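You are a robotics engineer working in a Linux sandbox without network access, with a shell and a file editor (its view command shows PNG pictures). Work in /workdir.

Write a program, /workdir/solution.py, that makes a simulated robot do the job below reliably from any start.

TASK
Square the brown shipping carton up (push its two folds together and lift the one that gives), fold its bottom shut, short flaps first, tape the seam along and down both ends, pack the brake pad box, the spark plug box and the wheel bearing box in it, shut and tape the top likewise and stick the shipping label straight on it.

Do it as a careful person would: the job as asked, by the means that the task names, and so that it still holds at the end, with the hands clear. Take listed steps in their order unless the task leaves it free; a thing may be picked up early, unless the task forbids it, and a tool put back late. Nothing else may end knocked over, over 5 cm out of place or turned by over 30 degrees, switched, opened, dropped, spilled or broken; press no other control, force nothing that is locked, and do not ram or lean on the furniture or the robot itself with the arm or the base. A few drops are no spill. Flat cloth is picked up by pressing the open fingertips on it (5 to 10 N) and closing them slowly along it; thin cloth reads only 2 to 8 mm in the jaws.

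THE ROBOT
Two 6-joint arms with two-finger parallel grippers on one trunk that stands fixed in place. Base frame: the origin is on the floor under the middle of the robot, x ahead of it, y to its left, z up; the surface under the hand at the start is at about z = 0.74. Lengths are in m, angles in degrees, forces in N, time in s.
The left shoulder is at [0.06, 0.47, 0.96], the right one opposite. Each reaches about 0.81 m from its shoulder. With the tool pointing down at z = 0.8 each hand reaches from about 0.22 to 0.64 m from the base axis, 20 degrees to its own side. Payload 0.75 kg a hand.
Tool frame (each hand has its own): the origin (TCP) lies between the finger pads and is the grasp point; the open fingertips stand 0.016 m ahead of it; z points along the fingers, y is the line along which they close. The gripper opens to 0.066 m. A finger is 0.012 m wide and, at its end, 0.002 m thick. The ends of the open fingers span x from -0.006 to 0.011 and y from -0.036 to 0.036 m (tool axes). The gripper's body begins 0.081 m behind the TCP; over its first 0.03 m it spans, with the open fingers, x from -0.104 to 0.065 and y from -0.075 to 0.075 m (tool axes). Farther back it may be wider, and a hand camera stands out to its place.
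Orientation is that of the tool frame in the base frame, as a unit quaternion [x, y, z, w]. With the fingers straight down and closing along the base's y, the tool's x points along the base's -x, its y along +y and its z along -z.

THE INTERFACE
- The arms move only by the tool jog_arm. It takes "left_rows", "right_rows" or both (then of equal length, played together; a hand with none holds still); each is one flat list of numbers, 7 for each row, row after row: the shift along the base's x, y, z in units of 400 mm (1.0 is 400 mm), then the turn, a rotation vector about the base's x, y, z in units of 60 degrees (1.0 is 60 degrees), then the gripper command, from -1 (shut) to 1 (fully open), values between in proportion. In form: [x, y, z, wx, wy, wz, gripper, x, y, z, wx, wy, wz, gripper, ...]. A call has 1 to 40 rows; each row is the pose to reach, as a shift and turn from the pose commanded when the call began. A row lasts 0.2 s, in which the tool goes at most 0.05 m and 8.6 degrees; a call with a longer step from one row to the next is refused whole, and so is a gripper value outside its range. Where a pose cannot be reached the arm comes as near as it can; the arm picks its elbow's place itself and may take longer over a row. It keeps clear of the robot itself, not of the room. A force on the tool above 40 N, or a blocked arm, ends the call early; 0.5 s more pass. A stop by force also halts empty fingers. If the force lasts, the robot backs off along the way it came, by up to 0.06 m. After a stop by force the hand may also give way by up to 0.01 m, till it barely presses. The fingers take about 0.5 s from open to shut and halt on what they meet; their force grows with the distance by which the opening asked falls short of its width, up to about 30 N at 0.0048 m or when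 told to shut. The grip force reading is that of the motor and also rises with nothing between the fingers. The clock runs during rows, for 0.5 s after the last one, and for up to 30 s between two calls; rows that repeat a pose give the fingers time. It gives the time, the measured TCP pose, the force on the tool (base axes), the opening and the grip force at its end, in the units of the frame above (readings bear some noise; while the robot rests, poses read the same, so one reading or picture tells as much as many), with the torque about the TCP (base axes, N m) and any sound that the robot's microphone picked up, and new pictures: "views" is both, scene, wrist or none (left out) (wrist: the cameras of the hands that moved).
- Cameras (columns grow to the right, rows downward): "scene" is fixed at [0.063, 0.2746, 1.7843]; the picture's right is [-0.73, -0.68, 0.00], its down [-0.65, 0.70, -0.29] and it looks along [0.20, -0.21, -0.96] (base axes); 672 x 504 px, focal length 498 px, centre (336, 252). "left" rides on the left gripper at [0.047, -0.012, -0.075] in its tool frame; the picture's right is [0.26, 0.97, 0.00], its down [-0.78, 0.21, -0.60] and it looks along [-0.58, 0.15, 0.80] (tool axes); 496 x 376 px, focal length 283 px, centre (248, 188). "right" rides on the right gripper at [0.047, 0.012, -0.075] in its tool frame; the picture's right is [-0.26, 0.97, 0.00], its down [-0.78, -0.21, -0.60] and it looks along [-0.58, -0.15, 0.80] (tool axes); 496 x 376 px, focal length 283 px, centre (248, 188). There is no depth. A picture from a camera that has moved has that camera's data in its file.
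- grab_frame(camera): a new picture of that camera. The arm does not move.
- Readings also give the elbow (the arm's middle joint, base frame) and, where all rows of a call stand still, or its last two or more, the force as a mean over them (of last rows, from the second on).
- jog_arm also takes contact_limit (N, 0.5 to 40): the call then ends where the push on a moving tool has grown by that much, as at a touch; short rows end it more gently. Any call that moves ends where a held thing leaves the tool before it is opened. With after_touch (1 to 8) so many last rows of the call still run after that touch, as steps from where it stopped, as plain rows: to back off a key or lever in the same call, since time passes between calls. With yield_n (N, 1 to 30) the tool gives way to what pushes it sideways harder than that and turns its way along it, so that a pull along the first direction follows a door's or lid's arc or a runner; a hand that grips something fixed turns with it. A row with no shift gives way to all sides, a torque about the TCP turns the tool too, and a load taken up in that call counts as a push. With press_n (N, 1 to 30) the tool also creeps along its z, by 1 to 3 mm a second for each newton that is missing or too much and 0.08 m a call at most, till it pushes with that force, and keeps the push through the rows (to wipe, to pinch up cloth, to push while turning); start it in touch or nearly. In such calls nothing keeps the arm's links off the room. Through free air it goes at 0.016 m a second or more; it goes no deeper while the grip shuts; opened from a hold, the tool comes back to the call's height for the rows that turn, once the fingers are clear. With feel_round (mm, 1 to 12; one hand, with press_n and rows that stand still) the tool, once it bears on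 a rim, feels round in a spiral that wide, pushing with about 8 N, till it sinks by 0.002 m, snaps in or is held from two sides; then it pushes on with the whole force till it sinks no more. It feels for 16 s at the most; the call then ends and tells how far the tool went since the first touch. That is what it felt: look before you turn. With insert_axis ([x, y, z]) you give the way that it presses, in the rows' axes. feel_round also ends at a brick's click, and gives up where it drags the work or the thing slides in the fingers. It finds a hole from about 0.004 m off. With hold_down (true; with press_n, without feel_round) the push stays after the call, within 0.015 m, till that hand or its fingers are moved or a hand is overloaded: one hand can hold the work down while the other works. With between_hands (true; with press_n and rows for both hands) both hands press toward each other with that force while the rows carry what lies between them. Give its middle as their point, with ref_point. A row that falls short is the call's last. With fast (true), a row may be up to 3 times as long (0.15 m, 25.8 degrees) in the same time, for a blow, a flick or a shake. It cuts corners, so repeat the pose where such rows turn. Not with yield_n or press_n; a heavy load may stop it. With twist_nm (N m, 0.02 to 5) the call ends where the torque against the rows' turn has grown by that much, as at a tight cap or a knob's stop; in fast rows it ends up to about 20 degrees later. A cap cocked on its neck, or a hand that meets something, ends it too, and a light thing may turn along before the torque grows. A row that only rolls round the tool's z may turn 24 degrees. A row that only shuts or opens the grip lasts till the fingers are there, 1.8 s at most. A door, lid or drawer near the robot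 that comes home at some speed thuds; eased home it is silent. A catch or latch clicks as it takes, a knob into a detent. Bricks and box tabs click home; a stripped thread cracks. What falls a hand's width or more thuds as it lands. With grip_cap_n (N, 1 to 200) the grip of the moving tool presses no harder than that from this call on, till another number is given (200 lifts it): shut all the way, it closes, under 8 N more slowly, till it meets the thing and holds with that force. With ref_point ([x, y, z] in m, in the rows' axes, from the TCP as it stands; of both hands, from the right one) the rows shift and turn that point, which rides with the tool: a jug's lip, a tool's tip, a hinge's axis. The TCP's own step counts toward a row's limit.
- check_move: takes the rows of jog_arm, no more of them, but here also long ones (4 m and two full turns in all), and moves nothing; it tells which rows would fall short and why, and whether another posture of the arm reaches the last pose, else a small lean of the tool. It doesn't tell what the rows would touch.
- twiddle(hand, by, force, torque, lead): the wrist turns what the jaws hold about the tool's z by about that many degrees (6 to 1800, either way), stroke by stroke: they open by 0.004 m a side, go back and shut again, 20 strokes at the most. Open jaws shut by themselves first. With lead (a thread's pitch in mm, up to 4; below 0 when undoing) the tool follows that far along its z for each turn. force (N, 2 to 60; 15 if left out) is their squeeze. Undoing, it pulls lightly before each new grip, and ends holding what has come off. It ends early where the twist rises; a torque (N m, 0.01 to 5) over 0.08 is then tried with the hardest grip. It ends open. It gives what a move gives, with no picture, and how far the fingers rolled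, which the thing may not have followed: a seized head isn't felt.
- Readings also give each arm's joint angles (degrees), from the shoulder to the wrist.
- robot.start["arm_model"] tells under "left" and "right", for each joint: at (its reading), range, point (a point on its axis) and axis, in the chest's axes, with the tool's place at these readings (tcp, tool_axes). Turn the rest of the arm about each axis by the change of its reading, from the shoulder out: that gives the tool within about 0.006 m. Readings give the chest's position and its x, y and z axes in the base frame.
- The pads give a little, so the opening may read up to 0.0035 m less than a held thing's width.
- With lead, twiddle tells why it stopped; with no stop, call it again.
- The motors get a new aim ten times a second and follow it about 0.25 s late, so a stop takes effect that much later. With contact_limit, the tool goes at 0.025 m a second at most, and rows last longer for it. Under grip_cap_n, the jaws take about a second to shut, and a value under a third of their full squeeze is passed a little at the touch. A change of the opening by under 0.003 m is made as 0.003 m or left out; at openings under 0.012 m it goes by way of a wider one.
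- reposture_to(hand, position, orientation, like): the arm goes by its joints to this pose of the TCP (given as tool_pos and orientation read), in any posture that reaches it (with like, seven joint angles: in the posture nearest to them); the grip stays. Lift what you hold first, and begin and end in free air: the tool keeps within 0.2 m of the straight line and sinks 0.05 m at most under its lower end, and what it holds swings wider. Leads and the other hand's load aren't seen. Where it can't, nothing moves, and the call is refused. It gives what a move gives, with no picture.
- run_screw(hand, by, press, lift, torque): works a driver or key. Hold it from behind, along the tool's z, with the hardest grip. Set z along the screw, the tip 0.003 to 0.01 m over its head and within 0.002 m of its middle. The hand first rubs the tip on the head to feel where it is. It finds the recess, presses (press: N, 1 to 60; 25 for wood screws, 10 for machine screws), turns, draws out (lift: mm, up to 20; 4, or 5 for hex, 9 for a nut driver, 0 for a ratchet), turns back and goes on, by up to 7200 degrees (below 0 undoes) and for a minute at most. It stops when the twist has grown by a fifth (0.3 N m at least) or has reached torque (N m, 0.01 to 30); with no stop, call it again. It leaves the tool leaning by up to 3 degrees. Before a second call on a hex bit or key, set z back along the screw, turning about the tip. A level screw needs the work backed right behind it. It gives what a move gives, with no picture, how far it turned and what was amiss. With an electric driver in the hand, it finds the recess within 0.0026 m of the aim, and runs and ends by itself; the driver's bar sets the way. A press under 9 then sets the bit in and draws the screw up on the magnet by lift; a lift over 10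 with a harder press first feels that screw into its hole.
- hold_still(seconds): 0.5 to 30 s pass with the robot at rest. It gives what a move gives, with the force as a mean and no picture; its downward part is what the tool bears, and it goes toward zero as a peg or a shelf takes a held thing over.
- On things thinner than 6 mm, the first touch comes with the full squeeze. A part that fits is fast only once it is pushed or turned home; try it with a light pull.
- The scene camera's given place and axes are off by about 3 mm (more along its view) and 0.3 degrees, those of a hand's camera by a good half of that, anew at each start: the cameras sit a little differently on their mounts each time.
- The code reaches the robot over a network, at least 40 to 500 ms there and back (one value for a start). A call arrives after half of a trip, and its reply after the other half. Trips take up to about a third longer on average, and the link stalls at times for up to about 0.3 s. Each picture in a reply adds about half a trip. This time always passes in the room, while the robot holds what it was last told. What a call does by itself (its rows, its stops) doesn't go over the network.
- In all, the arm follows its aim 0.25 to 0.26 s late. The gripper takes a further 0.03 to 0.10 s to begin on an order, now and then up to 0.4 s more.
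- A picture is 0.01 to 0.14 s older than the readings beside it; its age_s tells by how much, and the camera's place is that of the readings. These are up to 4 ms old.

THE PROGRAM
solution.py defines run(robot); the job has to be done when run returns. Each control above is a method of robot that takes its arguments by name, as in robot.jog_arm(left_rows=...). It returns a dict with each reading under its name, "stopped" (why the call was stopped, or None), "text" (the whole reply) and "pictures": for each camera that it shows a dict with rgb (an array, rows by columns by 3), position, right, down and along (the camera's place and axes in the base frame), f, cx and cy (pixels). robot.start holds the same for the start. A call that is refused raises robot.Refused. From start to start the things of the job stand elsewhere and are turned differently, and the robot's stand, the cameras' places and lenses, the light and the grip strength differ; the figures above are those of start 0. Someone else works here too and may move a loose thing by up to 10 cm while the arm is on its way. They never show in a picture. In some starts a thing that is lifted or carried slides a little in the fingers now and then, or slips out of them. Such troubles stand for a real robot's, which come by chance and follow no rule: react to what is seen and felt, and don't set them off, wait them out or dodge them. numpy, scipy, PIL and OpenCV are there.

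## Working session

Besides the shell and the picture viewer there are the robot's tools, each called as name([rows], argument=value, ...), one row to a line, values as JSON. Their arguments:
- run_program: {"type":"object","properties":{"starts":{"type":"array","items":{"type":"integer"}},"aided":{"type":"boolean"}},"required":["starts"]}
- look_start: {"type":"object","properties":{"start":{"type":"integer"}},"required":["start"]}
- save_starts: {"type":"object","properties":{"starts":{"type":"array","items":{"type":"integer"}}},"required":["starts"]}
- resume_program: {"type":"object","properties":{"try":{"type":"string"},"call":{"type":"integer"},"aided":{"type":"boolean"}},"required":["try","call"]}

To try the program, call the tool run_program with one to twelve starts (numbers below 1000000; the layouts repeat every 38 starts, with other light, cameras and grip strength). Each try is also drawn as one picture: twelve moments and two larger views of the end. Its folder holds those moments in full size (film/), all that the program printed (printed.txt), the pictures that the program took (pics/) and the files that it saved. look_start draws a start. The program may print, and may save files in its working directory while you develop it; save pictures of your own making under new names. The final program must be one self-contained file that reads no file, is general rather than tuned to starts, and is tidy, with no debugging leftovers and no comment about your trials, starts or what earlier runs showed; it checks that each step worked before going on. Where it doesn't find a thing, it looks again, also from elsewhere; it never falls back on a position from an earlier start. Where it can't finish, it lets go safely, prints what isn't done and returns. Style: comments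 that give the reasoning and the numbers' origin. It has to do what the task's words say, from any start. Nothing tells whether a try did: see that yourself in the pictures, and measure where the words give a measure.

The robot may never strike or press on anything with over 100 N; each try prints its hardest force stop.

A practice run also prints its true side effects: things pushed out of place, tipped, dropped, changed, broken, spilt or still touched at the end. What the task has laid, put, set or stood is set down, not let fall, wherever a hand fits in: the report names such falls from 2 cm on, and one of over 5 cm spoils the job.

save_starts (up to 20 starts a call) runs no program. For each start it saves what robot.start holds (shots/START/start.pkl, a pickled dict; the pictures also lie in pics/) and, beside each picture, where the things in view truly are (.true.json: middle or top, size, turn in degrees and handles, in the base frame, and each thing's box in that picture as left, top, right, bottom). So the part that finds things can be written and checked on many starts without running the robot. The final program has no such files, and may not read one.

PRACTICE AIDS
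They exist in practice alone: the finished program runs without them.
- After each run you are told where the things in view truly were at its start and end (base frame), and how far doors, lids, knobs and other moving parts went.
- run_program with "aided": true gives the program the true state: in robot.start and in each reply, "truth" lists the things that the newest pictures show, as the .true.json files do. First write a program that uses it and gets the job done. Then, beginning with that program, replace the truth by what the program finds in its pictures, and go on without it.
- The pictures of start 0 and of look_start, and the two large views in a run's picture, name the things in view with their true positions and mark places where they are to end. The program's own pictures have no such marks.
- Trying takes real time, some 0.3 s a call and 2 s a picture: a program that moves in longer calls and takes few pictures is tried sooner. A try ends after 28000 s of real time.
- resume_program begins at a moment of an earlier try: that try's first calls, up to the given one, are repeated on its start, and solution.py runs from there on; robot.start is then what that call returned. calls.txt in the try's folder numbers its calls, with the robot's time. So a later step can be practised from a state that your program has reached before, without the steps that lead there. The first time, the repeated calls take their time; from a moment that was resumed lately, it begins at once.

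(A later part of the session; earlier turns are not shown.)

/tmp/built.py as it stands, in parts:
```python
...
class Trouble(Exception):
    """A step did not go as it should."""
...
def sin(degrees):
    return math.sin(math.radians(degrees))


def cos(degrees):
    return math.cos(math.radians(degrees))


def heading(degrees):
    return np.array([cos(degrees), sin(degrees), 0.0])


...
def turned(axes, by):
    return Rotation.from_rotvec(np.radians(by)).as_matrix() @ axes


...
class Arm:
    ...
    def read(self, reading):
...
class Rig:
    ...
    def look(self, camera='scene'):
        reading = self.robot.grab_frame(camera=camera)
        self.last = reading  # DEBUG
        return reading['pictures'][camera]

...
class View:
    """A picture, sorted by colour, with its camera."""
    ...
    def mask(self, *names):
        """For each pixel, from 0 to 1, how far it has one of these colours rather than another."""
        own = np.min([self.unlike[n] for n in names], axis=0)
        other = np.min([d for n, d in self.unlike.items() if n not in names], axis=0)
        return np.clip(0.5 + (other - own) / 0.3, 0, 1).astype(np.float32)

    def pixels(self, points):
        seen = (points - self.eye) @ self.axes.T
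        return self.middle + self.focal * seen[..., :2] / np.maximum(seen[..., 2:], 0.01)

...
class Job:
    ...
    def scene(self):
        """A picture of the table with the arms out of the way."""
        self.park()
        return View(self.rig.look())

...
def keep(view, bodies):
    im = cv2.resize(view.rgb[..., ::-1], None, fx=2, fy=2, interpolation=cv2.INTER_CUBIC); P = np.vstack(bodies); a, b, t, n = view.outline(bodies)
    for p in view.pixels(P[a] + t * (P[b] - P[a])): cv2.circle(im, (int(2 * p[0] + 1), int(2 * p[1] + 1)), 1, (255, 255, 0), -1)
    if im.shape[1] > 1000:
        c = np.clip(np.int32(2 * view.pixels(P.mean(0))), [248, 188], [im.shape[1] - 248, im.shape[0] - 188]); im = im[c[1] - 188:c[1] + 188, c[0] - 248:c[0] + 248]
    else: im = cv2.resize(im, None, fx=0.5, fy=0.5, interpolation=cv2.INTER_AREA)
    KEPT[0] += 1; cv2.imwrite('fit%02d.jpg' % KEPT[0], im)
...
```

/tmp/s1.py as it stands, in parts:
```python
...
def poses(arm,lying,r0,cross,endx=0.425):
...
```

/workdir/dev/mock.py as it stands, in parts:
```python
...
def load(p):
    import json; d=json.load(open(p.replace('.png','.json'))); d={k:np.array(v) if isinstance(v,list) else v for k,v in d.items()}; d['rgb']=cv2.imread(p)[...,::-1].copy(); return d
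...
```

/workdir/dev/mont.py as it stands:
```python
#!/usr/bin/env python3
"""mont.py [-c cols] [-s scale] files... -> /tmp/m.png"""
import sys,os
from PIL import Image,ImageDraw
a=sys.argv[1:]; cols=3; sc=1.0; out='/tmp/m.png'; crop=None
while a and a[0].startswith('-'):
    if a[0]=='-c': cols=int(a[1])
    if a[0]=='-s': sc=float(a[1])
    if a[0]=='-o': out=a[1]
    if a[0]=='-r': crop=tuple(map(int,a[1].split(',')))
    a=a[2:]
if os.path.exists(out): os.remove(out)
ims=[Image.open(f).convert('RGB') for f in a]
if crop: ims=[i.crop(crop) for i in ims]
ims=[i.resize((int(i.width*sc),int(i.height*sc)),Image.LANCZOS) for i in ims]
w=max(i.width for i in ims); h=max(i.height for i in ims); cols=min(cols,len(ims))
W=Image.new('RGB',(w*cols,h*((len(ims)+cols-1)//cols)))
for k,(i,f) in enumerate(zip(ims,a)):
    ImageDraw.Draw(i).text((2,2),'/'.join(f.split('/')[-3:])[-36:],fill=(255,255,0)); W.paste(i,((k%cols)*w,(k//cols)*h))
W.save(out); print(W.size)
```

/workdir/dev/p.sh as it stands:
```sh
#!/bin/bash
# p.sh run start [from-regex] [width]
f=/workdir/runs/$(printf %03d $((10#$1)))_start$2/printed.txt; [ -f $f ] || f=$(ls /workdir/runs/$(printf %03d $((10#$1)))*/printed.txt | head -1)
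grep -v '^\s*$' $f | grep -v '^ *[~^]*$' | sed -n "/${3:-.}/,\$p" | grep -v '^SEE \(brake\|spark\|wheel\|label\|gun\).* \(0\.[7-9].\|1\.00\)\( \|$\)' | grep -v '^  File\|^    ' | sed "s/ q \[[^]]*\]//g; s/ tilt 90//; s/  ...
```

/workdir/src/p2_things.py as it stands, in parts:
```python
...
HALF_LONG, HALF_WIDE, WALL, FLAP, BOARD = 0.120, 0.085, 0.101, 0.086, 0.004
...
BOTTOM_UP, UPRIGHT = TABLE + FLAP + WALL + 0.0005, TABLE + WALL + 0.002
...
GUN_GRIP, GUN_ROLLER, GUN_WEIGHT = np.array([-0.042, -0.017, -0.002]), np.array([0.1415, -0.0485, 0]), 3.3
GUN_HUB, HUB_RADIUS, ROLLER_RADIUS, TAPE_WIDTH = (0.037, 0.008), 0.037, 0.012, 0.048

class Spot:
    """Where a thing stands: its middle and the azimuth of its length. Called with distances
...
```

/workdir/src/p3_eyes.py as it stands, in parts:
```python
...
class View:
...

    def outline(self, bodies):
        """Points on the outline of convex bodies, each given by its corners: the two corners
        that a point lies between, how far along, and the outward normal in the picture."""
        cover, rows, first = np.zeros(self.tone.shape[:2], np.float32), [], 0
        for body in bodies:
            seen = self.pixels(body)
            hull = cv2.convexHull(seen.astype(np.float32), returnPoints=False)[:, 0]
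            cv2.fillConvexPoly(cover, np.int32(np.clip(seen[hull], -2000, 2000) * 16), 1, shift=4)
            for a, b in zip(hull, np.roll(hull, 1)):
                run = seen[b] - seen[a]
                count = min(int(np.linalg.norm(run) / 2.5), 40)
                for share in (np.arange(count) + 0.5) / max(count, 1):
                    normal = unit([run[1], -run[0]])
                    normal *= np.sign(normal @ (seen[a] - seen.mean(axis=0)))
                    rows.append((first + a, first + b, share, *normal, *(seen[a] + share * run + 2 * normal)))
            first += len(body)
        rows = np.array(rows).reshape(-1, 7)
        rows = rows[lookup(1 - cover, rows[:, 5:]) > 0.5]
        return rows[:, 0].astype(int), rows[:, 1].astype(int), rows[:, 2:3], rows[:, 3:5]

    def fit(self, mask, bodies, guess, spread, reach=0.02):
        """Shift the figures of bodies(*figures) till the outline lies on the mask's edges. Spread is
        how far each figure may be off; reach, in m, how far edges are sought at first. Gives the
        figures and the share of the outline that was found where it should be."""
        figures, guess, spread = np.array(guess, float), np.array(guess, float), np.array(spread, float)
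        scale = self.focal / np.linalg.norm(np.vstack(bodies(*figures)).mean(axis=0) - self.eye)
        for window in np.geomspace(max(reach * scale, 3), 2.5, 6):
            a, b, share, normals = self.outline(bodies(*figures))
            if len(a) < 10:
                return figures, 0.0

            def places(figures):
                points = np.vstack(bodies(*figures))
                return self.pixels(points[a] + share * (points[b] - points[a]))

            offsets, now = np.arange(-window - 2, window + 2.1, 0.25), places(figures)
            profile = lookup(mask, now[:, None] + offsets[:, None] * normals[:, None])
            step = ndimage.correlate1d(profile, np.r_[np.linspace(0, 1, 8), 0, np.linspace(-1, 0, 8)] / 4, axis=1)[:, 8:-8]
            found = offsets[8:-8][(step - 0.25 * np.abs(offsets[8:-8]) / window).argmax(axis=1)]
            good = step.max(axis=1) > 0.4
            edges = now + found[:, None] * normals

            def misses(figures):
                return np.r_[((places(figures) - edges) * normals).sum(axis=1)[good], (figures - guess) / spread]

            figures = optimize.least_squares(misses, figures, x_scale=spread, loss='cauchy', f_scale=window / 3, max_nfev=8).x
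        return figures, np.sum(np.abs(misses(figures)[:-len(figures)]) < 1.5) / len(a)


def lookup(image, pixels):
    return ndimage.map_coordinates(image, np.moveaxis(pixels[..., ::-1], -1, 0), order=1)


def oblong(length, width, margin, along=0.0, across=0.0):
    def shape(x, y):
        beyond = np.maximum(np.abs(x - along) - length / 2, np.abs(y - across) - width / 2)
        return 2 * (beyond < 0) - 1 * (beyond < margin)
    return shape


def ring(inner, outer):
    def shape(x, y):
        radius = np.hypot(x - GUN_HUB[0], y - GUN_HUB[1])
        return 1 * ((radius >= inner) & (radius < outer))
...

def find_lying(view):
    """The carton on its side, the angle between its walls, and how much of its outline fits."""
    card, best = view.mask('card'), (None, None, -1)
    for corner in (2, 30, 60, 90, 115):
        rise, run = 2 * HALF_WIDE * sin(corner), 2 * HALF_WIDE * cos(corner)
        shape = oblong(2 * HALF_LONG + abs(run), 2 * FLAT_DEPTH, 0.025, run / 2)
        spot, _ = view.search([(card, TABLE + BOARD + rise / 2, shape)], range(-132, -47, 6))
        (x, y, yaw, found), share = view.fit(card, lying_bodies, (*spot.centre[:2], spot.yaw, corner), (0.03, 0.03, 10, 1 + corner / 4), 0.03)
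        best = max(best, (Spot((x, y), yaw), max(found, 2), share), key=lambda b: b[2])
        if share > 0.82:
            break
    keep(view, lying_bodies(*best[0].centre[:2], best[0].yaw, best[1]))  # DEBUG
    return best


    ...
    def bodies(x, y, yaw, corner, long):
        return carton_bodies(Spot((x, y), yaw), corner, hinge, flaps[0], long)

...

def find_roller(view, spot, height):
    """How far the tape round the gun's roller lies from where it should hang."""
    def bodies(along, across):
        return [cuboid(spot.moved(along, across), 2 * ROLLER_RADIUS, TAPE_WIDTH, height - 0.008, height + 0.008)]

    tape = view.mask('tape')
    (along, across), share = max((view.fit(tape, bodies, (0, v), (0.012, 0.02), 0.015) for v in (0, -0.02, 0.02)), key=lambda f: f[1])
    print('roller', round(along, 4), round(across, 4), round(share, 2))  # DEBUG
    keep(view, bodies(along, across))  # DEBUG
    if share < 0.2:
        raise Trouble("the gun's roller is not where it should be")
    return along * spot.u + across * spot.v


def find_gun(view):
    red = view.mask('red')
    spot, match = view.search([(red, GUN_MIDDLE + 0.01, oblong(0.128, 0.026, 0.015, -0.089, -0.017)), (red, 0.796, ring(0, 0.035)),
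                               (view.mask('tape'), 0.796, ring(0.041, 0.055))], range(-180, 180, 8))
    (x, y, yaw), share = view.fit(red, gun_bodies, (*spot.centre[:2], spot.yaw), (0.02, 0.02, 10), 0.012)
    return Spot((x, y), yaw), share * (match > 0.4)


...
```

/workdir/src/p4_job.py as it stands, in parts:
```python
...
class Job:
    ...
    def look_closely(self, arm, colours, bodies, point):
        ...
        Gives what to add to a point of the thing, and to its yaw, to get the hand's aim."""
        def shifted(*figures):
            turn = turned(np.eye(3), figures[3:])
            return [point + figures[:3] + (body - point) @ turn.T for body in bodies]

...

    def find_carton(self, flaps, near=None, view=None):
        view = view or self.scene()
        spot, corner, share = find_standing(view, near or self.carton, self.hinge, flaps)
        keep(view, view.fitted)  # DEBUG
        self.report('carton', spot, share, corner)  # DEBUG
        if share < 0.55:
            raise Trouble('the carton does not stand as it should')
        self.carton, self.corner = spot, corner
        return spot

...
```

```bash
cd /workdir; cat > dev/q.sh <<'EOF'
#!/bin/bash
# q.sh run start from [to] : like p.sh, joins the state line to its check line and drops long-flap detail
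/workdir/dev/p.sh $1 $2 "${3:-.}" 400 | sed -n "1,/${4:-NEVER}/p" | awk '/^ t /{sub(/^ t [0-9.]+ ang/,""); printf " |%s\n",$0; open=0; next} {if(open) printf "\n"; printf "%s",$0; open=1} END{printf "\n"}' | grep -v '^-- ([0-8][0-9], 0\.06' | sed -E 's/ lag//g; s/ yaw//; s/ tilt 0//; s/ \{\}//; s/ bot:/B/g; s/ top:/T/g; s/\.0( |$)/\1/g; s/ true None//; s/0\.([0-9])/.\1/g' | cut -c1-${W:-170}
EOF
chmod +x dev/q.sh; dev/q.sh 81 14 '^-- 44' 'short flaps'; dev/q.sh 81 14 'tape the bottom'; echo; dev/q.sh 81 7 '^-- 44' 'short flaps';  dev/q.sh 81 7 'tape the bottom'
```

```text
-- 44 l [3 3 1] F [-4 7 2] r [3 -5 1] F [0 -6 -1] | 43.5 [.393, .056, .742] -93 
-- 56 l [2 3 0] F [4 3 -4] r [2 -2 1] F [-4 -10 0] | 45.2 [.394, .069, .748] -93 tilt 3 
-- 68 l [0 3 -2] F [-2 8 1] r [0 3 3] F [-4 -12 0] | 57.6 [.395, .069, .746] -92 tilt 2 
-- 80 l [-2 1 -4] F [-2 9 2] r [-1 6 7] F [-5 -10 0] | 71.4 [.395, .068, .742] -92 
-- 92 l [-4 -2 -3] F [2 6 4] r [-2 5 2] F [-4 -11 12] | 84 [.396, .068, .742] -92 
-- off l [2 1 2] F [4 -3 -4] r [-2 1 1] F [-2 -6 10] | 85.5 [.396, .068, .742] -92 
-- deep l [1 0 -1] F [-1 0 -4] r [-2 1 -1] F [0 -1 16] | 135 [.395, .048, .742] -93 
-- back l [1 0 -1] F [0 -1 -3] r [3 -5 -7] F [1 4 6] | 86.5 [.385, .024, .743] -92 tilt 2 
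SEE lying (.3966,.0202,-92.6) .94 err 13 -4 -1 corner 87.2
-- clamped l [0 1 0] F [-4 14 2] r [0 0 0] F [-2 -14 2] | 88.3 [.385, .024, .742] -93 
-- turned l [-3 -4 4] F [-4 16 0] r [0 0 -1] F [-4 -13 3] | 101.6 [.284, -.041, .914] -91 tilt 91 
-- quarter l [1 1 2] F [5 -2 -4] r [0 1 2] F [4 2 -4] | 95.7 [.282, -.029, .876] -92 
SEE carton (.3821,-.0272,-91.6) .78 corner 94.9
===== turn it 147.9
SEE carton (.3822,-.0273,-91.6) .78 corner 94.9
SEE carton (.3782,-.0077,-21.5) .78 corner 81
SEE carton (.3555,-.0064,-21.2) .71 corner 74.6
===== fold the bottoms short flaps 212.5
===== tape the bottom 314
SEE carton (.3705,-.0037,-23.0) .90 corner 88.1
close [-18. 6. -8.] [1. -4.5 -1.8] .78
CLIP 2 r [-125 8 -46] [-110 7 -60]
 r [0 -2 1] F [0 0 4]
width .0218
-- hover | rol 84 -110 86 | 0 0 0 | F 0 -1 -8 | psi 0 TRUE 97 -96 77 psi -0 | box -12 -1 w21.8 
roller .0078 .0131 .4
off -8 -13
-- 161 -48 0 | rol 151 -11 -53 | 2 -2 5 | F 7 9 -3 | psi 0 TRUE 153 8 -62 psi -1 | box -6 -5 w21.8 
-- 136 -46 0 -3 | rol 133 -13 -51 | -4 0 5 | F 11 9 -3 | psi 0 TRUE 138 7 -59 psi 1 | box -6 -5 w22 
-- 136 -46 0 -4 | rol 130 -12 -50 | -1 -1 4 | F 10 8 -3 | psi 0 TRUE 139 6 -60 psi 2 | box -6 -5 w22 
-- 136 -46 0 -6 | rol 122 -10 -51 | 6 -3 5 | F 8 5 -5 | psi -1 TRUE 141 9 -61 psi 4 | box -6 -5 w22.7 
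-- 136 -46 0 -8 | rol 116 -7 -50 | 12 -6 4 | F 9 3 -6 | psi -1 TRUE 139 10 -62 psi 5 | box -6 -5 w23.1 
-- 136 -46 0 -9 | rol 116 -8 -50 | 12 -6 4 | F 11 6 -4 | psi -1 TRUE 140 8 -62 psi 5 | box -6 -5 w23.1 
Traceback (most recent call last):
<run_path>.Trouble: the tape does not take hold

-- 44 l [-1 0 2] F [-4 9 2] r [1 -3 -2] F [-2 -7 1] | 45.8 [.438, -.004, .742] -91 
-- 56 l [0 3 1] F [5 3 -4] r [2 -1 0] F [-5 -9 -1] | 57.5 [.436, -.005, .742] -91 
-- 68 l [-2 3 -1] F [1 6 -2] r [3 -1 1] F [-4 -9 1] | 69.5 [.434, -.006, .742] -91 
-- 80 l [-3 3 -2] F [1 6 -1] r [2 1 2] F [-4 -9 1] | 8.9 [.434, -.006, .742] -92 
-- 92 l [-2 1 -1] F [6 0 0] r [0 0 3] F [-2 -6 8] | 93.3 [.433, -.007, .742] -91 
-- off l [1 1 3] F [4 -4 -4] r [1 -1 3] F [-1 -5 7] | 93.6 [.433, -.007, .742] -91 
-- deep l [1 0 0] F [-1 -1 -4] r [0 4 3] F [-8 -10 10] | 135 [.429, -.008, .742] -91 
-- back l [0 0 0] F [1 -1 -4] r [1 -2 -2] F [5 4 3] | 83.3 [.424, -.021, .742] -89 
SEE lying (.4185,-.0235,-89.3) .77 err -5 -3 -0 corner 84.7
REMARK 127.8 ["left hand out of reach, approached as far as the arm can: row 27 (row 27: the arm cant take that pose from this posture; short by .006 m and 1 degrees)"]
-- clamped l [4 5 1] F [-3 10 2] r [5 -7 0] F [-2 -9 2] | 86.6 [.423, -.027, .742] -90 
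-- turned l [6 6 -1] F [-4 8 2] r [4 -4 3] F [-5 -10 1] | 85.1 [.277, -.014, .931] -91 tilt 96 
-- quarter l [1 0 3] F [4 -3 -4] r [0 -1 2] F [4 2 -5] | 83.7 [.262, -.028, .876] -83 
SEE carton (.3463,-.0273,-82.5) .69 corner 83.8
===== turn it 165.8
SEE carton (.3466,-.0274,-82.5) .68 corner 83.7
SEE carton (.3481,.0088,-2.5) .59 corner 81
===== fold the bottoms short flaps 204.1
===== tape the bottom 317.8
SEE carton (.3428,-.0006,-21.8) .82 corner 86.6
close [1. 15. -8.] [.4 1. 2.9] .71
CLIP 2 r [143 3 35] [87 2 90]
CLIP 1 r [157 5 20] [115 4 61]
CLIP 1 r [157 5 20] [128 5 48]
 r [-1 -1 -1] F [-1 1 2]
width .0219
CLIP 2 r [111 2 65] [134 2 43]
-- hover | rol 85 -110 85 | 0 0 0 | F 4 7 0 | psi 0 TRUE 79 -110 93 psi -1 | box 5 5 w21.8 
roller -.001 -.0001 .36
off 1 0
-- 161 -48 0 | rol 161 -1 -50 | 1 1 2 | F 4 6 -4 | psi 0 TRUE 156 -4 -42 psi -1 | box 10 4 w21.8 
-- 136 -46 0 -3 | rol 142 0 -44 | -5 0 -2 | F 10 8 -2 | psi 1 TRUE 139 -3 -37 psi 1 | box 10 4 w21.9 
-- 136 -46 0 -4 | rol 138 2 -44 | -1 -2 -2 | F 10 7 -3 | psi 1 TRUE 140 -2 -37 psi 2 | box 10 4 w22.1 r
-- 136 -8 0 -6 | rol 123 7 -4 | 14 -7 -4 | F 1 -4 -6 | psi -1 TRUE 132 1 2 psi 4 | box 10 4 w23.1 r
-- 136 2 0 -6 | rol 96 13 8 | 41 -12 -6 | F -5 -7 -8 | psi -2 TRUE 86 7 15 psi -4 | box 10 4 w21.9 
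-- 85 8 8 -3 9 | rol 72 4 7 | 14 -3 1 | F 4 6 5 | psi 7 TRUE 59 -6 11 psi 5 | box 11 5 w21.8 r
-- 55 8 10 -3 10 | rol 43 3 8 | 13 -3 -1 | F 3 6 8 | psi 9 TRUE 29 -7 10 psi 7 | box 11 5 w21.9 r
-- -40 8 30 -1 10 | rol -37 2 12 | -2 -2 -5 | F 3 -4 5 | psi 31 TRUE -34 -21 11 psi 33 | box 10 4 w23.1 r
-- -95 8 48 -1 10 | rol -96 -1 10 | 2 1 2 | F 4 -4 2 | psi 48 TRUE -85 -30 12 psi 53 | box 10 4 w23.6 
-- -103 8 50 -1 9 | rol -105 -3 10 | 3 3 2 | F 4 -5 2 | psi 50 TRUE -93 -31 12 psi 55 | box 10 4 w23.6 s
-- -111 8 50 -1 9 | rol -113 -3 9 | 3 3 2 | F 5 -6 0 | psi 50 TRUE -100 -31 13 psi 55 | box 10 4 w23.6 
-- -119 8 50 -1 9 | rol -122 -2 9 | 4 2 3 | F 4 -6 0 | psi 50 TRUE -108 -30 13 psi 55 | box 10 4 w23.6 
-- -127 8 50 -1 9 | rol -130 -2 9 | 4 3 3 | F 6 -6 0 | psi 50 TRUE -116 -33 13 psi 55 | box 10 4 w23.6 
-- -135 8 50 -1 9 | rol -146 -7 -4 | 12 7 16 | F 4 -6 -6 | psi 49 TRUE -160 -39 -25 psi 43 | box 10 4 w22.3 
-- -135 -18 55 1 1 | rol -143 0 -8 | -4 0 -6 | F 5 -7 -5 | psi 55 TRUE -155 -32 -31 psi 49 | box 10 4 w22.3 
-- -135 -18 56 8 1 | rol -123 0 -5 | -24 0 -9 | F 0 -6 -4 | psi 57 TRUE -135 -31 -29 psi 50 | box 10 4 w22.4 
-- -135 -35 56 8 1 | rol -122 1 -22 | -24 -1 -9 | F -3 0 -1 | psi 57 TRUE -135 -33 -47 psi 50 | box 10 4 w22.4 
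-- -135 -50 56 8 1 | rol -122 1 -38 | -24 -1 -8 | F -3 1 0 | psi 57 TRUE -136 -34 -64 psi 50 | box 10 4 w22.4 
-- -135 -60 56 8 1 | rol -122 0 -48 | -24 0 -8 | F -3 1 -1 | psi 57 TRUE -138 -34 -76 psi 49 | box 10 4 w22.4 
-- -135 -70 56 8 1 | rol -121 0 -58 | -25 0 -8 | F -3 0 -1 | psi 57 TRUE -135 -35 -85 psi 49 | box 10 4 w22.4 
-- -135 -70 48 8 1 | rol -123 3 -59 | -24 -3 -7 | F -9 8 -3 | psi 50 TRUE -143 -32 -85 psi 41 | box 10 4 w22.6 
-- -135 -70 40 8 1 | rol -127 3 -57 | -19 -3 -9 | F -10 8 -2 | psi 42 TRUE -151 -32 -79 psi 34 | box 10 4 w22.6 
-- -135 -70 30 8 1 | rol -132 6 -52 | -14 -6 -14 | F -10 6 1 | psi 32 TRUE -161 -26 -69 psi 24 | box 11 5 w22.6 
-- -165 -70 35 | rol -178 0 -58 | 1 0 -8 | F 4 -7 -4 | psi 35 TRUE -206 -30 -77 psi 26 | box 11 5 w22.6 
SEE carton (.3474,-.0026,-21.8) .80 corner 87.1
strip .5084176
Traceback (most recent call last):
<run_path>.Trouble: the tape does not cover the seam
```

```bash
cd /workdir; sed -i 's/s\/0\\\.(\[0-9\])\/.\\1\/g/s\/([^0-9])0\\.([0-9])\/\\1.\\2\/g/' dev/q.sh; tail -1 dev/q.sh | cut -c 300-; cat > dev/gun.py <<'EOF'
import sys,pickle,numpy as np
S=pickle.load(open(sys.argv[1]+'/truths.pkl','rb')); cx,cy,yaw=map(float,sys.argv[2:5]); top=float(sys.argv[5])
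u=np.array([np.cos(np.radians(yaw)),np.sin(np.radians(yaw)),0]); v=np.array([-u[1],u[0],0]); F=np.c_[u,v,[0,0,1]]; o=np.array([cx,cy,top])
for s in S:
    g=[t for t in (s[3] or []) if t['name']=='red tape gun']
    if g and g[0]['centre'][2]>0.8:
        g=g[0]; c=(np.array(g['centre'])-o)@F*1000; h=(np.array(g['handles'][0])-o)@F*1000
        print('centre',c.round(),'handle',h.round(),'lat',round(np.degrees(np.arcsin((c-h)[1]/np.linalg.norm(c-h))),1),{k:g[k] for k in g if k in('yaw','tilt')})
EOF
python dev/gun.py runs/081_start7 0.350 0.0 -22 0.931 | head -20; grep -E '^-- .*rol' runs/067_start14/printed.txt | cut -c1-120 | head -30
```

```text
bot:/B/g; s/ top:/T/g; s/\.0( |$)/\1/g; s/ true None//; s/([^0-9])0\.([0-9])/\1.\2/g' | cut -c1-${W:-170}
centre [ 129. -122.  233.] handle [ 114. -133.  326.] lat 6.3 {'yaw': 82.0, 'tilt': 96}
centre [209. -14.  99.] handle [193. -22. 193.] lat 5.2 {'yaw': 82.0, 'tilt': 95}
centre [189. -14. 105.] handle [171. -24. 198.] lat 5.6 {'yaw': 65.0, 'tilt': 96}
centre [186. -13. 106.] handle [166. -22. 198.] lat 5.6 {'yaw': 54.0, 'tilt': 96}
centre [175.  -8. 146.] handle [152. -16. 238.] lat 4.9 {'yaw': 29.0, 'tilt': 95}
centre [147.  -1. 153.] handle [137. -10. 247.] lat 5.2 {'yaw': 113.0, 'tilt': 95}
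centre [100. -12. 156.] handle [ 75. -17. 248.] lat 3.4 {'yaw': 15.0, 'tilt': 93}
centre [ 64. -12. 157.] handle [ 36. -17. 248.] lat 3.0 {'yaw': 0.0, 'tilt': 93}
centre [-68. -19. 156.] handle [-134.  -18.  225.] lat -0.2 {'yaw': -23.0, 'tilt': 89}
centre [-165.  -22.  137.] handle [-250.  -18.  180.] lat -2.7 {'yaw': -26.0, 'tilt': 85}
centre [-177.  -23.  134.] handle [-263.  -18.  174.] lat -3.1 {'yaw': -27.0, 'tilt': 84}
centre [-186.  -23.  134.] handle [-272.  -18.  173.] lat -3.1 {'yaw': -27.0, 'tilt': 83}
centre [-194.  -22.  134.] handle [-280.  -17.  173.] lat -3.1 {'yaw': -28.0, 'tilt': 83}
centre [-202.  -23.  134.] handle [-289.  -17.  173.] lat -3.6 {'yaw': -28.0, 'tilt': 83}
centre [-218.  -27.  112.] handle [-294.  -21.  169.] lat -4.2 {'yaw': -29.0, 'tilt': 86}
centre [-226.  -23.   99.] handle [-307.  -17.  148.] lat -3.6 {'yaw': -27.0, 'tilt': 88}
centre [-209.  -20.   99.] handle [-291.  -11.  146.] lat -5.3 {'yaw': -29.0, 'tilt': 88}
centre [-209.  -20.   81.] handle [-292.  -10.  128.] lat -5.8 {'yaw': -29.0, 'tilt': 87}
centre [-208.  -21.   65.] handle [-290.  -10.  112.] lat -6.1 {'yaw': -29.0, 'tilt': 88}
centre [-208.  -21.   54.] handle [-289.  -11.  102.] lat -5.8 {'yaw': -30.0, 'tilt': 88}
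-- up | rol 162 0 25 | lag 0 0 0 | F 7 10 -3 | psi 0 TRUE 154 11 27 psi -1 | box 4 -3 w21.8 
-- 156 -50 0 | rol 155 -13 -56 | lag 1 1 6 | F 1 2 -7 | psi 0 TRUE 142 0 -52 psi -2 | box 4 -3 w21.8 
-- 136 -48 0 -4 | rol 139 -12 -52 | lag -3 0 4 | F 10 6 -5 | psi 0 TRUE 138 1 -52 psi 3 | box 4 -3 w22.0 r
-- 136 -25 0 -6 | rol 127 -10 -32 | lag 9 -2 7 | F 6 1 -8 | psi -1 TRUE 138 3 -32 psi 5 | box 4 -3 w22.9 r
-- 136 0 0 -6 | rol 126 -10 -7 | lag 10 -2 7 | F 6 1 -9 | psi -1 TRUE 138 4 -8 psi 5 | box 4 -3 w22.9 r
-- 136 13 0 -6 | rol 95 -1 11 | lag 41 -11 2 | F 0 0 -8 | psi -3 TRUE 85 11 12 psi -4 | box 4 -3 w21.8 r
-- 114 10 5 -3 8 | rol 100 -9 8 | lag 14 -3 2 | F 3 5 6 | psi 3 TRUE 92 4 9 psi 3 | box 4 -3 w21.8 r
-- 85 8 8 -3 9 | rol 73 -9 8 | lag 12 -3 0 | F 4 4 8 | psi 7 TRUE 64 3 9 psi 6 | box 4 -3 w21.8 rr
-- 55 8 10 -3 10 | rol 42 -10 8 | lag 13 -2 0 | F 4 4 8 | psi 9 TRUE 34 2 10 psi 8 | box 4 -3 w21.8 r
-- -40 8 30 -1 10 | rol -42 -15 -1 | lag 2 3 8 | F 2 -4 5 | psi 30 TRUE -40 -2 10 psi 32 | box 4 -3 w21.8 rrrr
-- -101 8 48 -1 10 | rol -105 -16 -10 | lag 4 4 10 | F 4 -5 2 | psi 47 TRUE -101 -5 12 psi 52 | box 4 -1 w22.4 rrr
-- -109 8 50 -1 9 | rol -113 -16 -11 | lag 4 4 11 | F 5 -4 2 | psi 49 TRUE -109 -6 11 psi 54 | box 4 -1 w22.4 
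-- -117 8 50 -1 9 | rol -121 -17 -11 | lag 4 5 11 | F 5 -6 2 | psi 49 TRUE -118 -7 11 psi 53 | box 4 -1 w22.4 
-- -125 8 50 -1 9 | rol -136 -22 -24 | lag 11 10 23 | F 4 -7 -2 | psi 48 TRUE -144 -7 -12 psi 47 | box 4 -1 w21.8 
-- -125 -18 55 1 1 | rol -134 -14 -29 | lag -3 2 3 | F 4 -5 -2 | psi 54 TRUE -144 3 -19 psi 53 | box 4 -1 w21.8 
-- -125 -18 56 8 1 | rol -123 -13 -28 | lag -13 1 2 | F 0 -5 -2 | psi 56 TRUE -135 1 -18 psi 55 | box 4 -1 w21.8 r
-- -125 -40 56 8 1 | rol -121 -14 -50 | lag -15 2 1 | F -4 0 -1 | psi 56 TRUE -135 5 -42 psi 54 | box 4 -3 w22.0 r
-- -125 -70 56 8 1 | rol -121 -14 -80 | lag -16 2 1 | F -5 -1 -1 | psi 56 TRUE -134 4 -72 psi 54 | box 4 -3 w22.0 rsr
-- -125 -70 48 6 1 | rol -121 -14 -86 | lag -16 2 7 | F -8 7 -7 | psi 49 TRUE -135 6 -78 psi 46 | box 4 -3 w22.0 
-- -125 -70 40 6 1 | rol -127 -13 -82 | lag -9 1 3 | F -9 6 -5 | psi 41 TRUE -140 7 -74 psi 39 | box 4 -3 w22.0 
-- -125 -70 30 6 1 | rol -138 -10 -76 | lag 1 -2 -2 | F -10 6 -2 | psi 30 TRUE -150 5 -68 psi 28 | box 4 -3 w22.0 
-- -155 -60 30 | rol -168 -12 -67 | lag 2 0 -1 | F 4 -6 -3 | psi 30 TRUE -180 1 -57 psi 27 | box 4 -3 w22.0 
```

```bash
cd /workdir; cat > /tmp/h1.py <<'EOF'
import sys,glob,json; sys.path.insert(0,'/workdir/dev')
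from mock import *
def hover_pic(run):
    S_=pickle.load(open(run+'/truths.pkl','rb'))
    for s in S_:
        g=[t for t in (s[3] or []) if t['name']=='red tape gun']
        if g and g[0]['centre'][2]>1.1:
            for f in sorted(glob.glob(run+'/pics/*scene.png')):
                if int(cv2.imread(f).astype(int).sum())==s[2]: return load(f),g[0]
if __name__=='__main__':
  ims=[]
  for run in ('runs/081_start14','runs/081_start7'):
    d,g=hover_pic(run); v=View(d); print(g['centre'],g['handles'],g.get('yaw'),g.get('tilt')); c=v.pixels(np.array(g['centre'])-0.03*Z).astype(int)
    sl=np.s_[max(c[1]-80,0):max(c[1]-80,0)+160,c[0]-60:c[0]+60]
    ims+=[v.rgb[sl][...,::-1],np.dstack([v.mask('tape')[sl]*255]*3).astype('u1')]
  cv2.imwrite('/tmp/m.png',cv2.resize(np.hstack(ims),None,fx=2.5,fy=2.5,interpolation=cv2.INTER_CUBIC))
EOF
python /tmp/h1.py
```

```text
[0.45, -0.159, 1.149] [[0.43, -0.163, 1.243]] 72.0 97
[0.424, -0.162, 1.164] [[0.406, -0.166, 1.257]] 82.0 96
```

View /tmp/m.png

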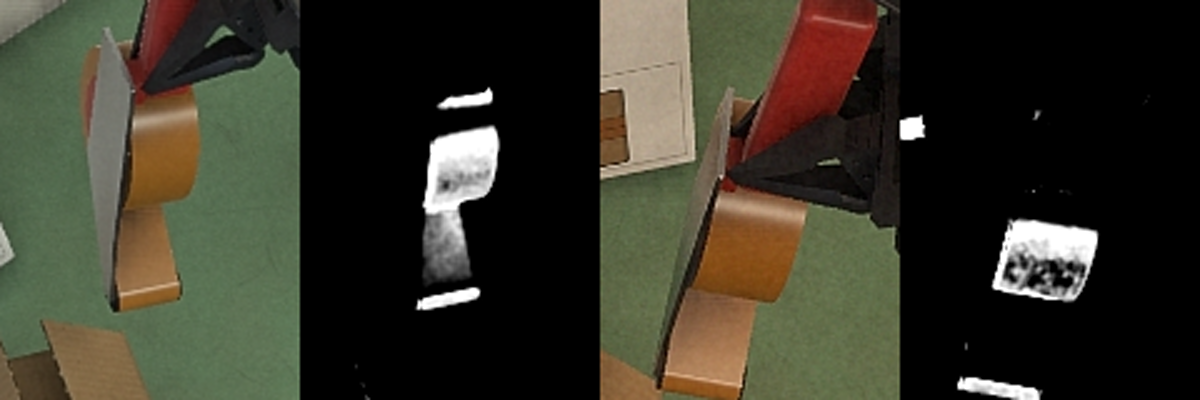

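```bash
cd /workdir
python - <<'EOF'
p='src/p3_eyes.py'; s=open(p).read()
a=s.index('def find_roller('); b=s.index('def find_gun(')
s=s[:a]+s[b:]
s=s.replace('''def find_lying(view):''','''def tape_bodies():
    """The roll, the tape that runs from it, and the roller, in the gun's frame from the roller."""
    def drum(centre, radius):
        return np.array([np.r_[centre[:2], z] + radius * heading(a) for a in range(0, 360, 15) for z in (-TAPE_WIDTH / 2, TAPE_WIDTH / 2)])

    roller = drum(GUN_ROLLER, ROLLER_RADIUS)
    return [body - GUN_ROLLER for body in (drum(GUN_HUB, ROLL_RADIUS), np.vstack([roller, drum(GUN_HUB + 0.05 * heading(45)[:2], 0.005)]))]


def find_lying(view):''')
s=s.replace('''        return figures, np.sum(np.abs(misses(figures)[:-len(figures)]) < 1.5) / len(a)
''','''        return figures, np.sum(np.abs(misses(figures)[:-len(figures)]) < 1.5) / len(a)

    def fit_pose(self, colours, bodies, point, spread):
        """How far these bodies have to shift, and to turn about a point, to match the picture."""
        def moved(*figures):
            return [point + figures[:3] + (body - point) @ turned(np.eye(3), figures[3:]).T for body in bodies]

        mask, best = self.mask(*colours), (None, -1)
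        for first in [np.zeros(3)] + [0.022 * heading(a) for a in range(0, 360, 60)]:
            best = max(best, self.fit(mask, moved, np.r_[first, 0, 0, 0], spread, 0.02), key=lambda fit: fit[1])
            if best[1] > 0.78:
                break
        figures, share = best
        print('close', np.round(figures[:3] * 1000), np.round(figures[3:], 1), round(share, 2))  # DEBUG
        keep(self, moved(*figures))  # DEBUG
        return figures[:3], figures[3:], share * (np.linalg.norm(figures[:3]) < 0.05)
''')
open(p,'w').write(s)
p='src/p2_things.py'; s=open(p).read()
s=s.replace("GUN_HUB, HUB_RADIUS, ROLLER_RADIUS, TAPE_WIDTH = (0.037, 0.008), 0.037, 0.012, 0.048","GUN_HUB, HUB_RADIUS, ROLL_RADIUS, ROLLER_RADIUS, TAPE_WIDTH = np.array([0.037, 0.008]), 0.037, 0.055, 0.012, 0.048")
open(p,'w').write(s)
p='src/p4_job.py'; s=open(p).read()
a=s.index('        def shifted(*figures):'); b=s.index('    def find_carton(')
s=s[:a]+'''        shift, turn, share = View(self.rig.look(arm.name)).fit_pose(colours, bodies, point, (0.03, 0.03, 0.006, 3, 3, 8))
        if share < 0.5:
            raise Trouble('it is not where it was seen')
        return arm.pos + (point + shift - arm.pos) @ turned(np.eye(3), turn) - point, turn[2]

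'''+s[b:]
open(p,'w').write(s)
EOF
cat > /tmp/h2.py <<'EOF'
import sys; sys.path.insert(0,'/tmp')
from h1 import *
os.chdir('/tmp')
for run,c in (('/workdir/runs/081_start14',Spot((0.3705,-0.0037),-23.0)),('/workdir/runs/081_start7',Spot((0.3428,-0.0006),-21.8))):
    d,g=hover_pic(run); v=View(d); F=np.c_[c.u,c.v,Z]; G=np.c_[-Z,c.u,-c.v]; p=c(0.085,-0.11,BOTTOM_UP+BOARD+0.085)
    sh,tu,share=v.fit_pose(['tape','card','yellow'],[p+b@G.T for b in tape_bodies()],p,(0.02,0.02,0.006,6,4,4))
    Gt=turned(G,tu); print('shift',np.round(sh@F*1000),'turn',np.round(tu@F,1),share,'centre err',np.round((p+sh-Gt@GUN_ROLLER-g['centre'])@F*1000),'handle err',np.round((p+sh+Gt@([-0.089,-0.017,0]-GUN_ROLLER)-g['handles'][0])@F*1000))
EOF
python /tmp/h2.py; python dev/mont.py -c 2 -s 1 /tmp/fit01.jpg /tmp/fit02.jpg
```

```text
close [10. 11. -2.] [9.8 2.3 1.3] 0.6
shift [ 4. 14. -2.] turn [8.1 5.9 1.3] 0.5980392156862745 centre err [19. -3. -0.] handle err [28. -4. -5.]
close [-4.  6.  2.] [ 7.1  0.5 -6. ] 0.64
shift [-5.  4.  2.] turn [ 6.4  3.1 -6. ] 0.6440677966101694 centre err [-1. -7. -8.] handle err [  2.  -5. -12.]
(992, 376)
```

View /tmp/m.png

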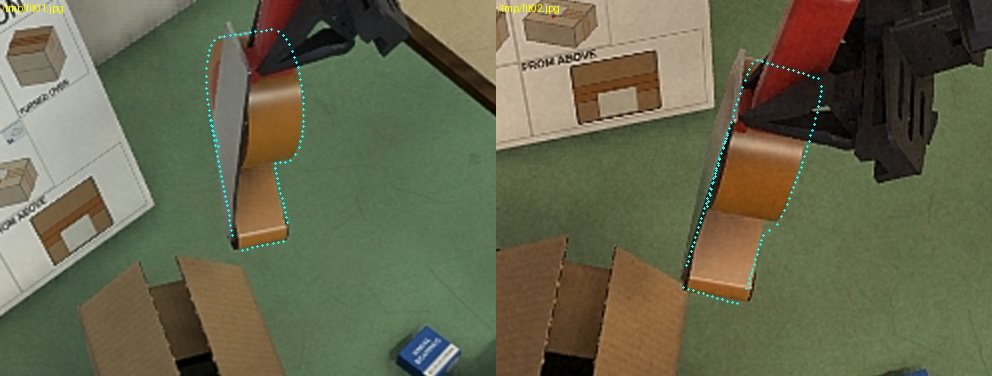

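```bash
cd /workdir; python - <<'EOF'
p='src/p3_eyes.py'; s=open(p).read()
s=s.replace('''    def outline(self, bodies):
        """Points on the outline of convex bodies, each given by its corners: the two corners
        that a point lies between, how far along, and the outward normal in the picture."""''','''    def outline(self, bodies, hidden=np.zeros(3)):
        """Points on the outline of convex bodies, each given by its corners: the two corners
        that a point lies between, how far along, and the outward normal in the picture.
        The side that faces in the direction hidden is left out."""''')
s=s.replace("rows = rows[lookup(1 - cover, rows[:, 5:]) > 0.5]","rows = rows[(lookup(1 - cover, rows[:, 5:]) > 0.5) & (rows[:, 3:5] @ self.axes[:2] @ hidden < 0.3)]")
s=s.replace("def fit(self, mask, bodies, guess, spread, reach=0.02):","def fit(self, mask, bodies, guess, spread, reach, **options):").replace("self.outline(bodies(*figures))","self.outline(bodies(*figures), **options)")
s=s.replace("def fit_pose(self, colours, bodies, point, spread):","def fit_pose(self, colours, bodies, point, spread, **options):").replace("spread, 0.02), key=lambda fit: fit[1])","spread, 0.02, **options), key=lambda fit: fit[1])")
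open(p,'w').write(s)
EOF
sed -i 's/(0.02,0.02,0.006,6,4,4))/(0.02,0.02,0.003,8,1,1),hidden=c.v)/' /tmp/h2.py; python /tmp/h2.py; python dev/mont.py -c 2 -s 1 /tmp/fit01.jpg /tmp/fit02.jpg
```

```text
close [ 9. 14.  0.] [8.9 1.  0.7] 0.75
shift [ 3. 16.  0.] turn [7.8 4.4 0.7] 0.7543859649122807 centre err [13. -1.  4.] handle err [20. -1. -1.]
close [-5.  2.  0.] [8.4 3.6 3.1] 0.69
shift [-5. -0.  0.] turn [6.5 6.5 3.1] 0.6865671641791045 centre err [  9.  -3. -13.] handle err [ 17.  -4. -16.]
(992, 376)
```

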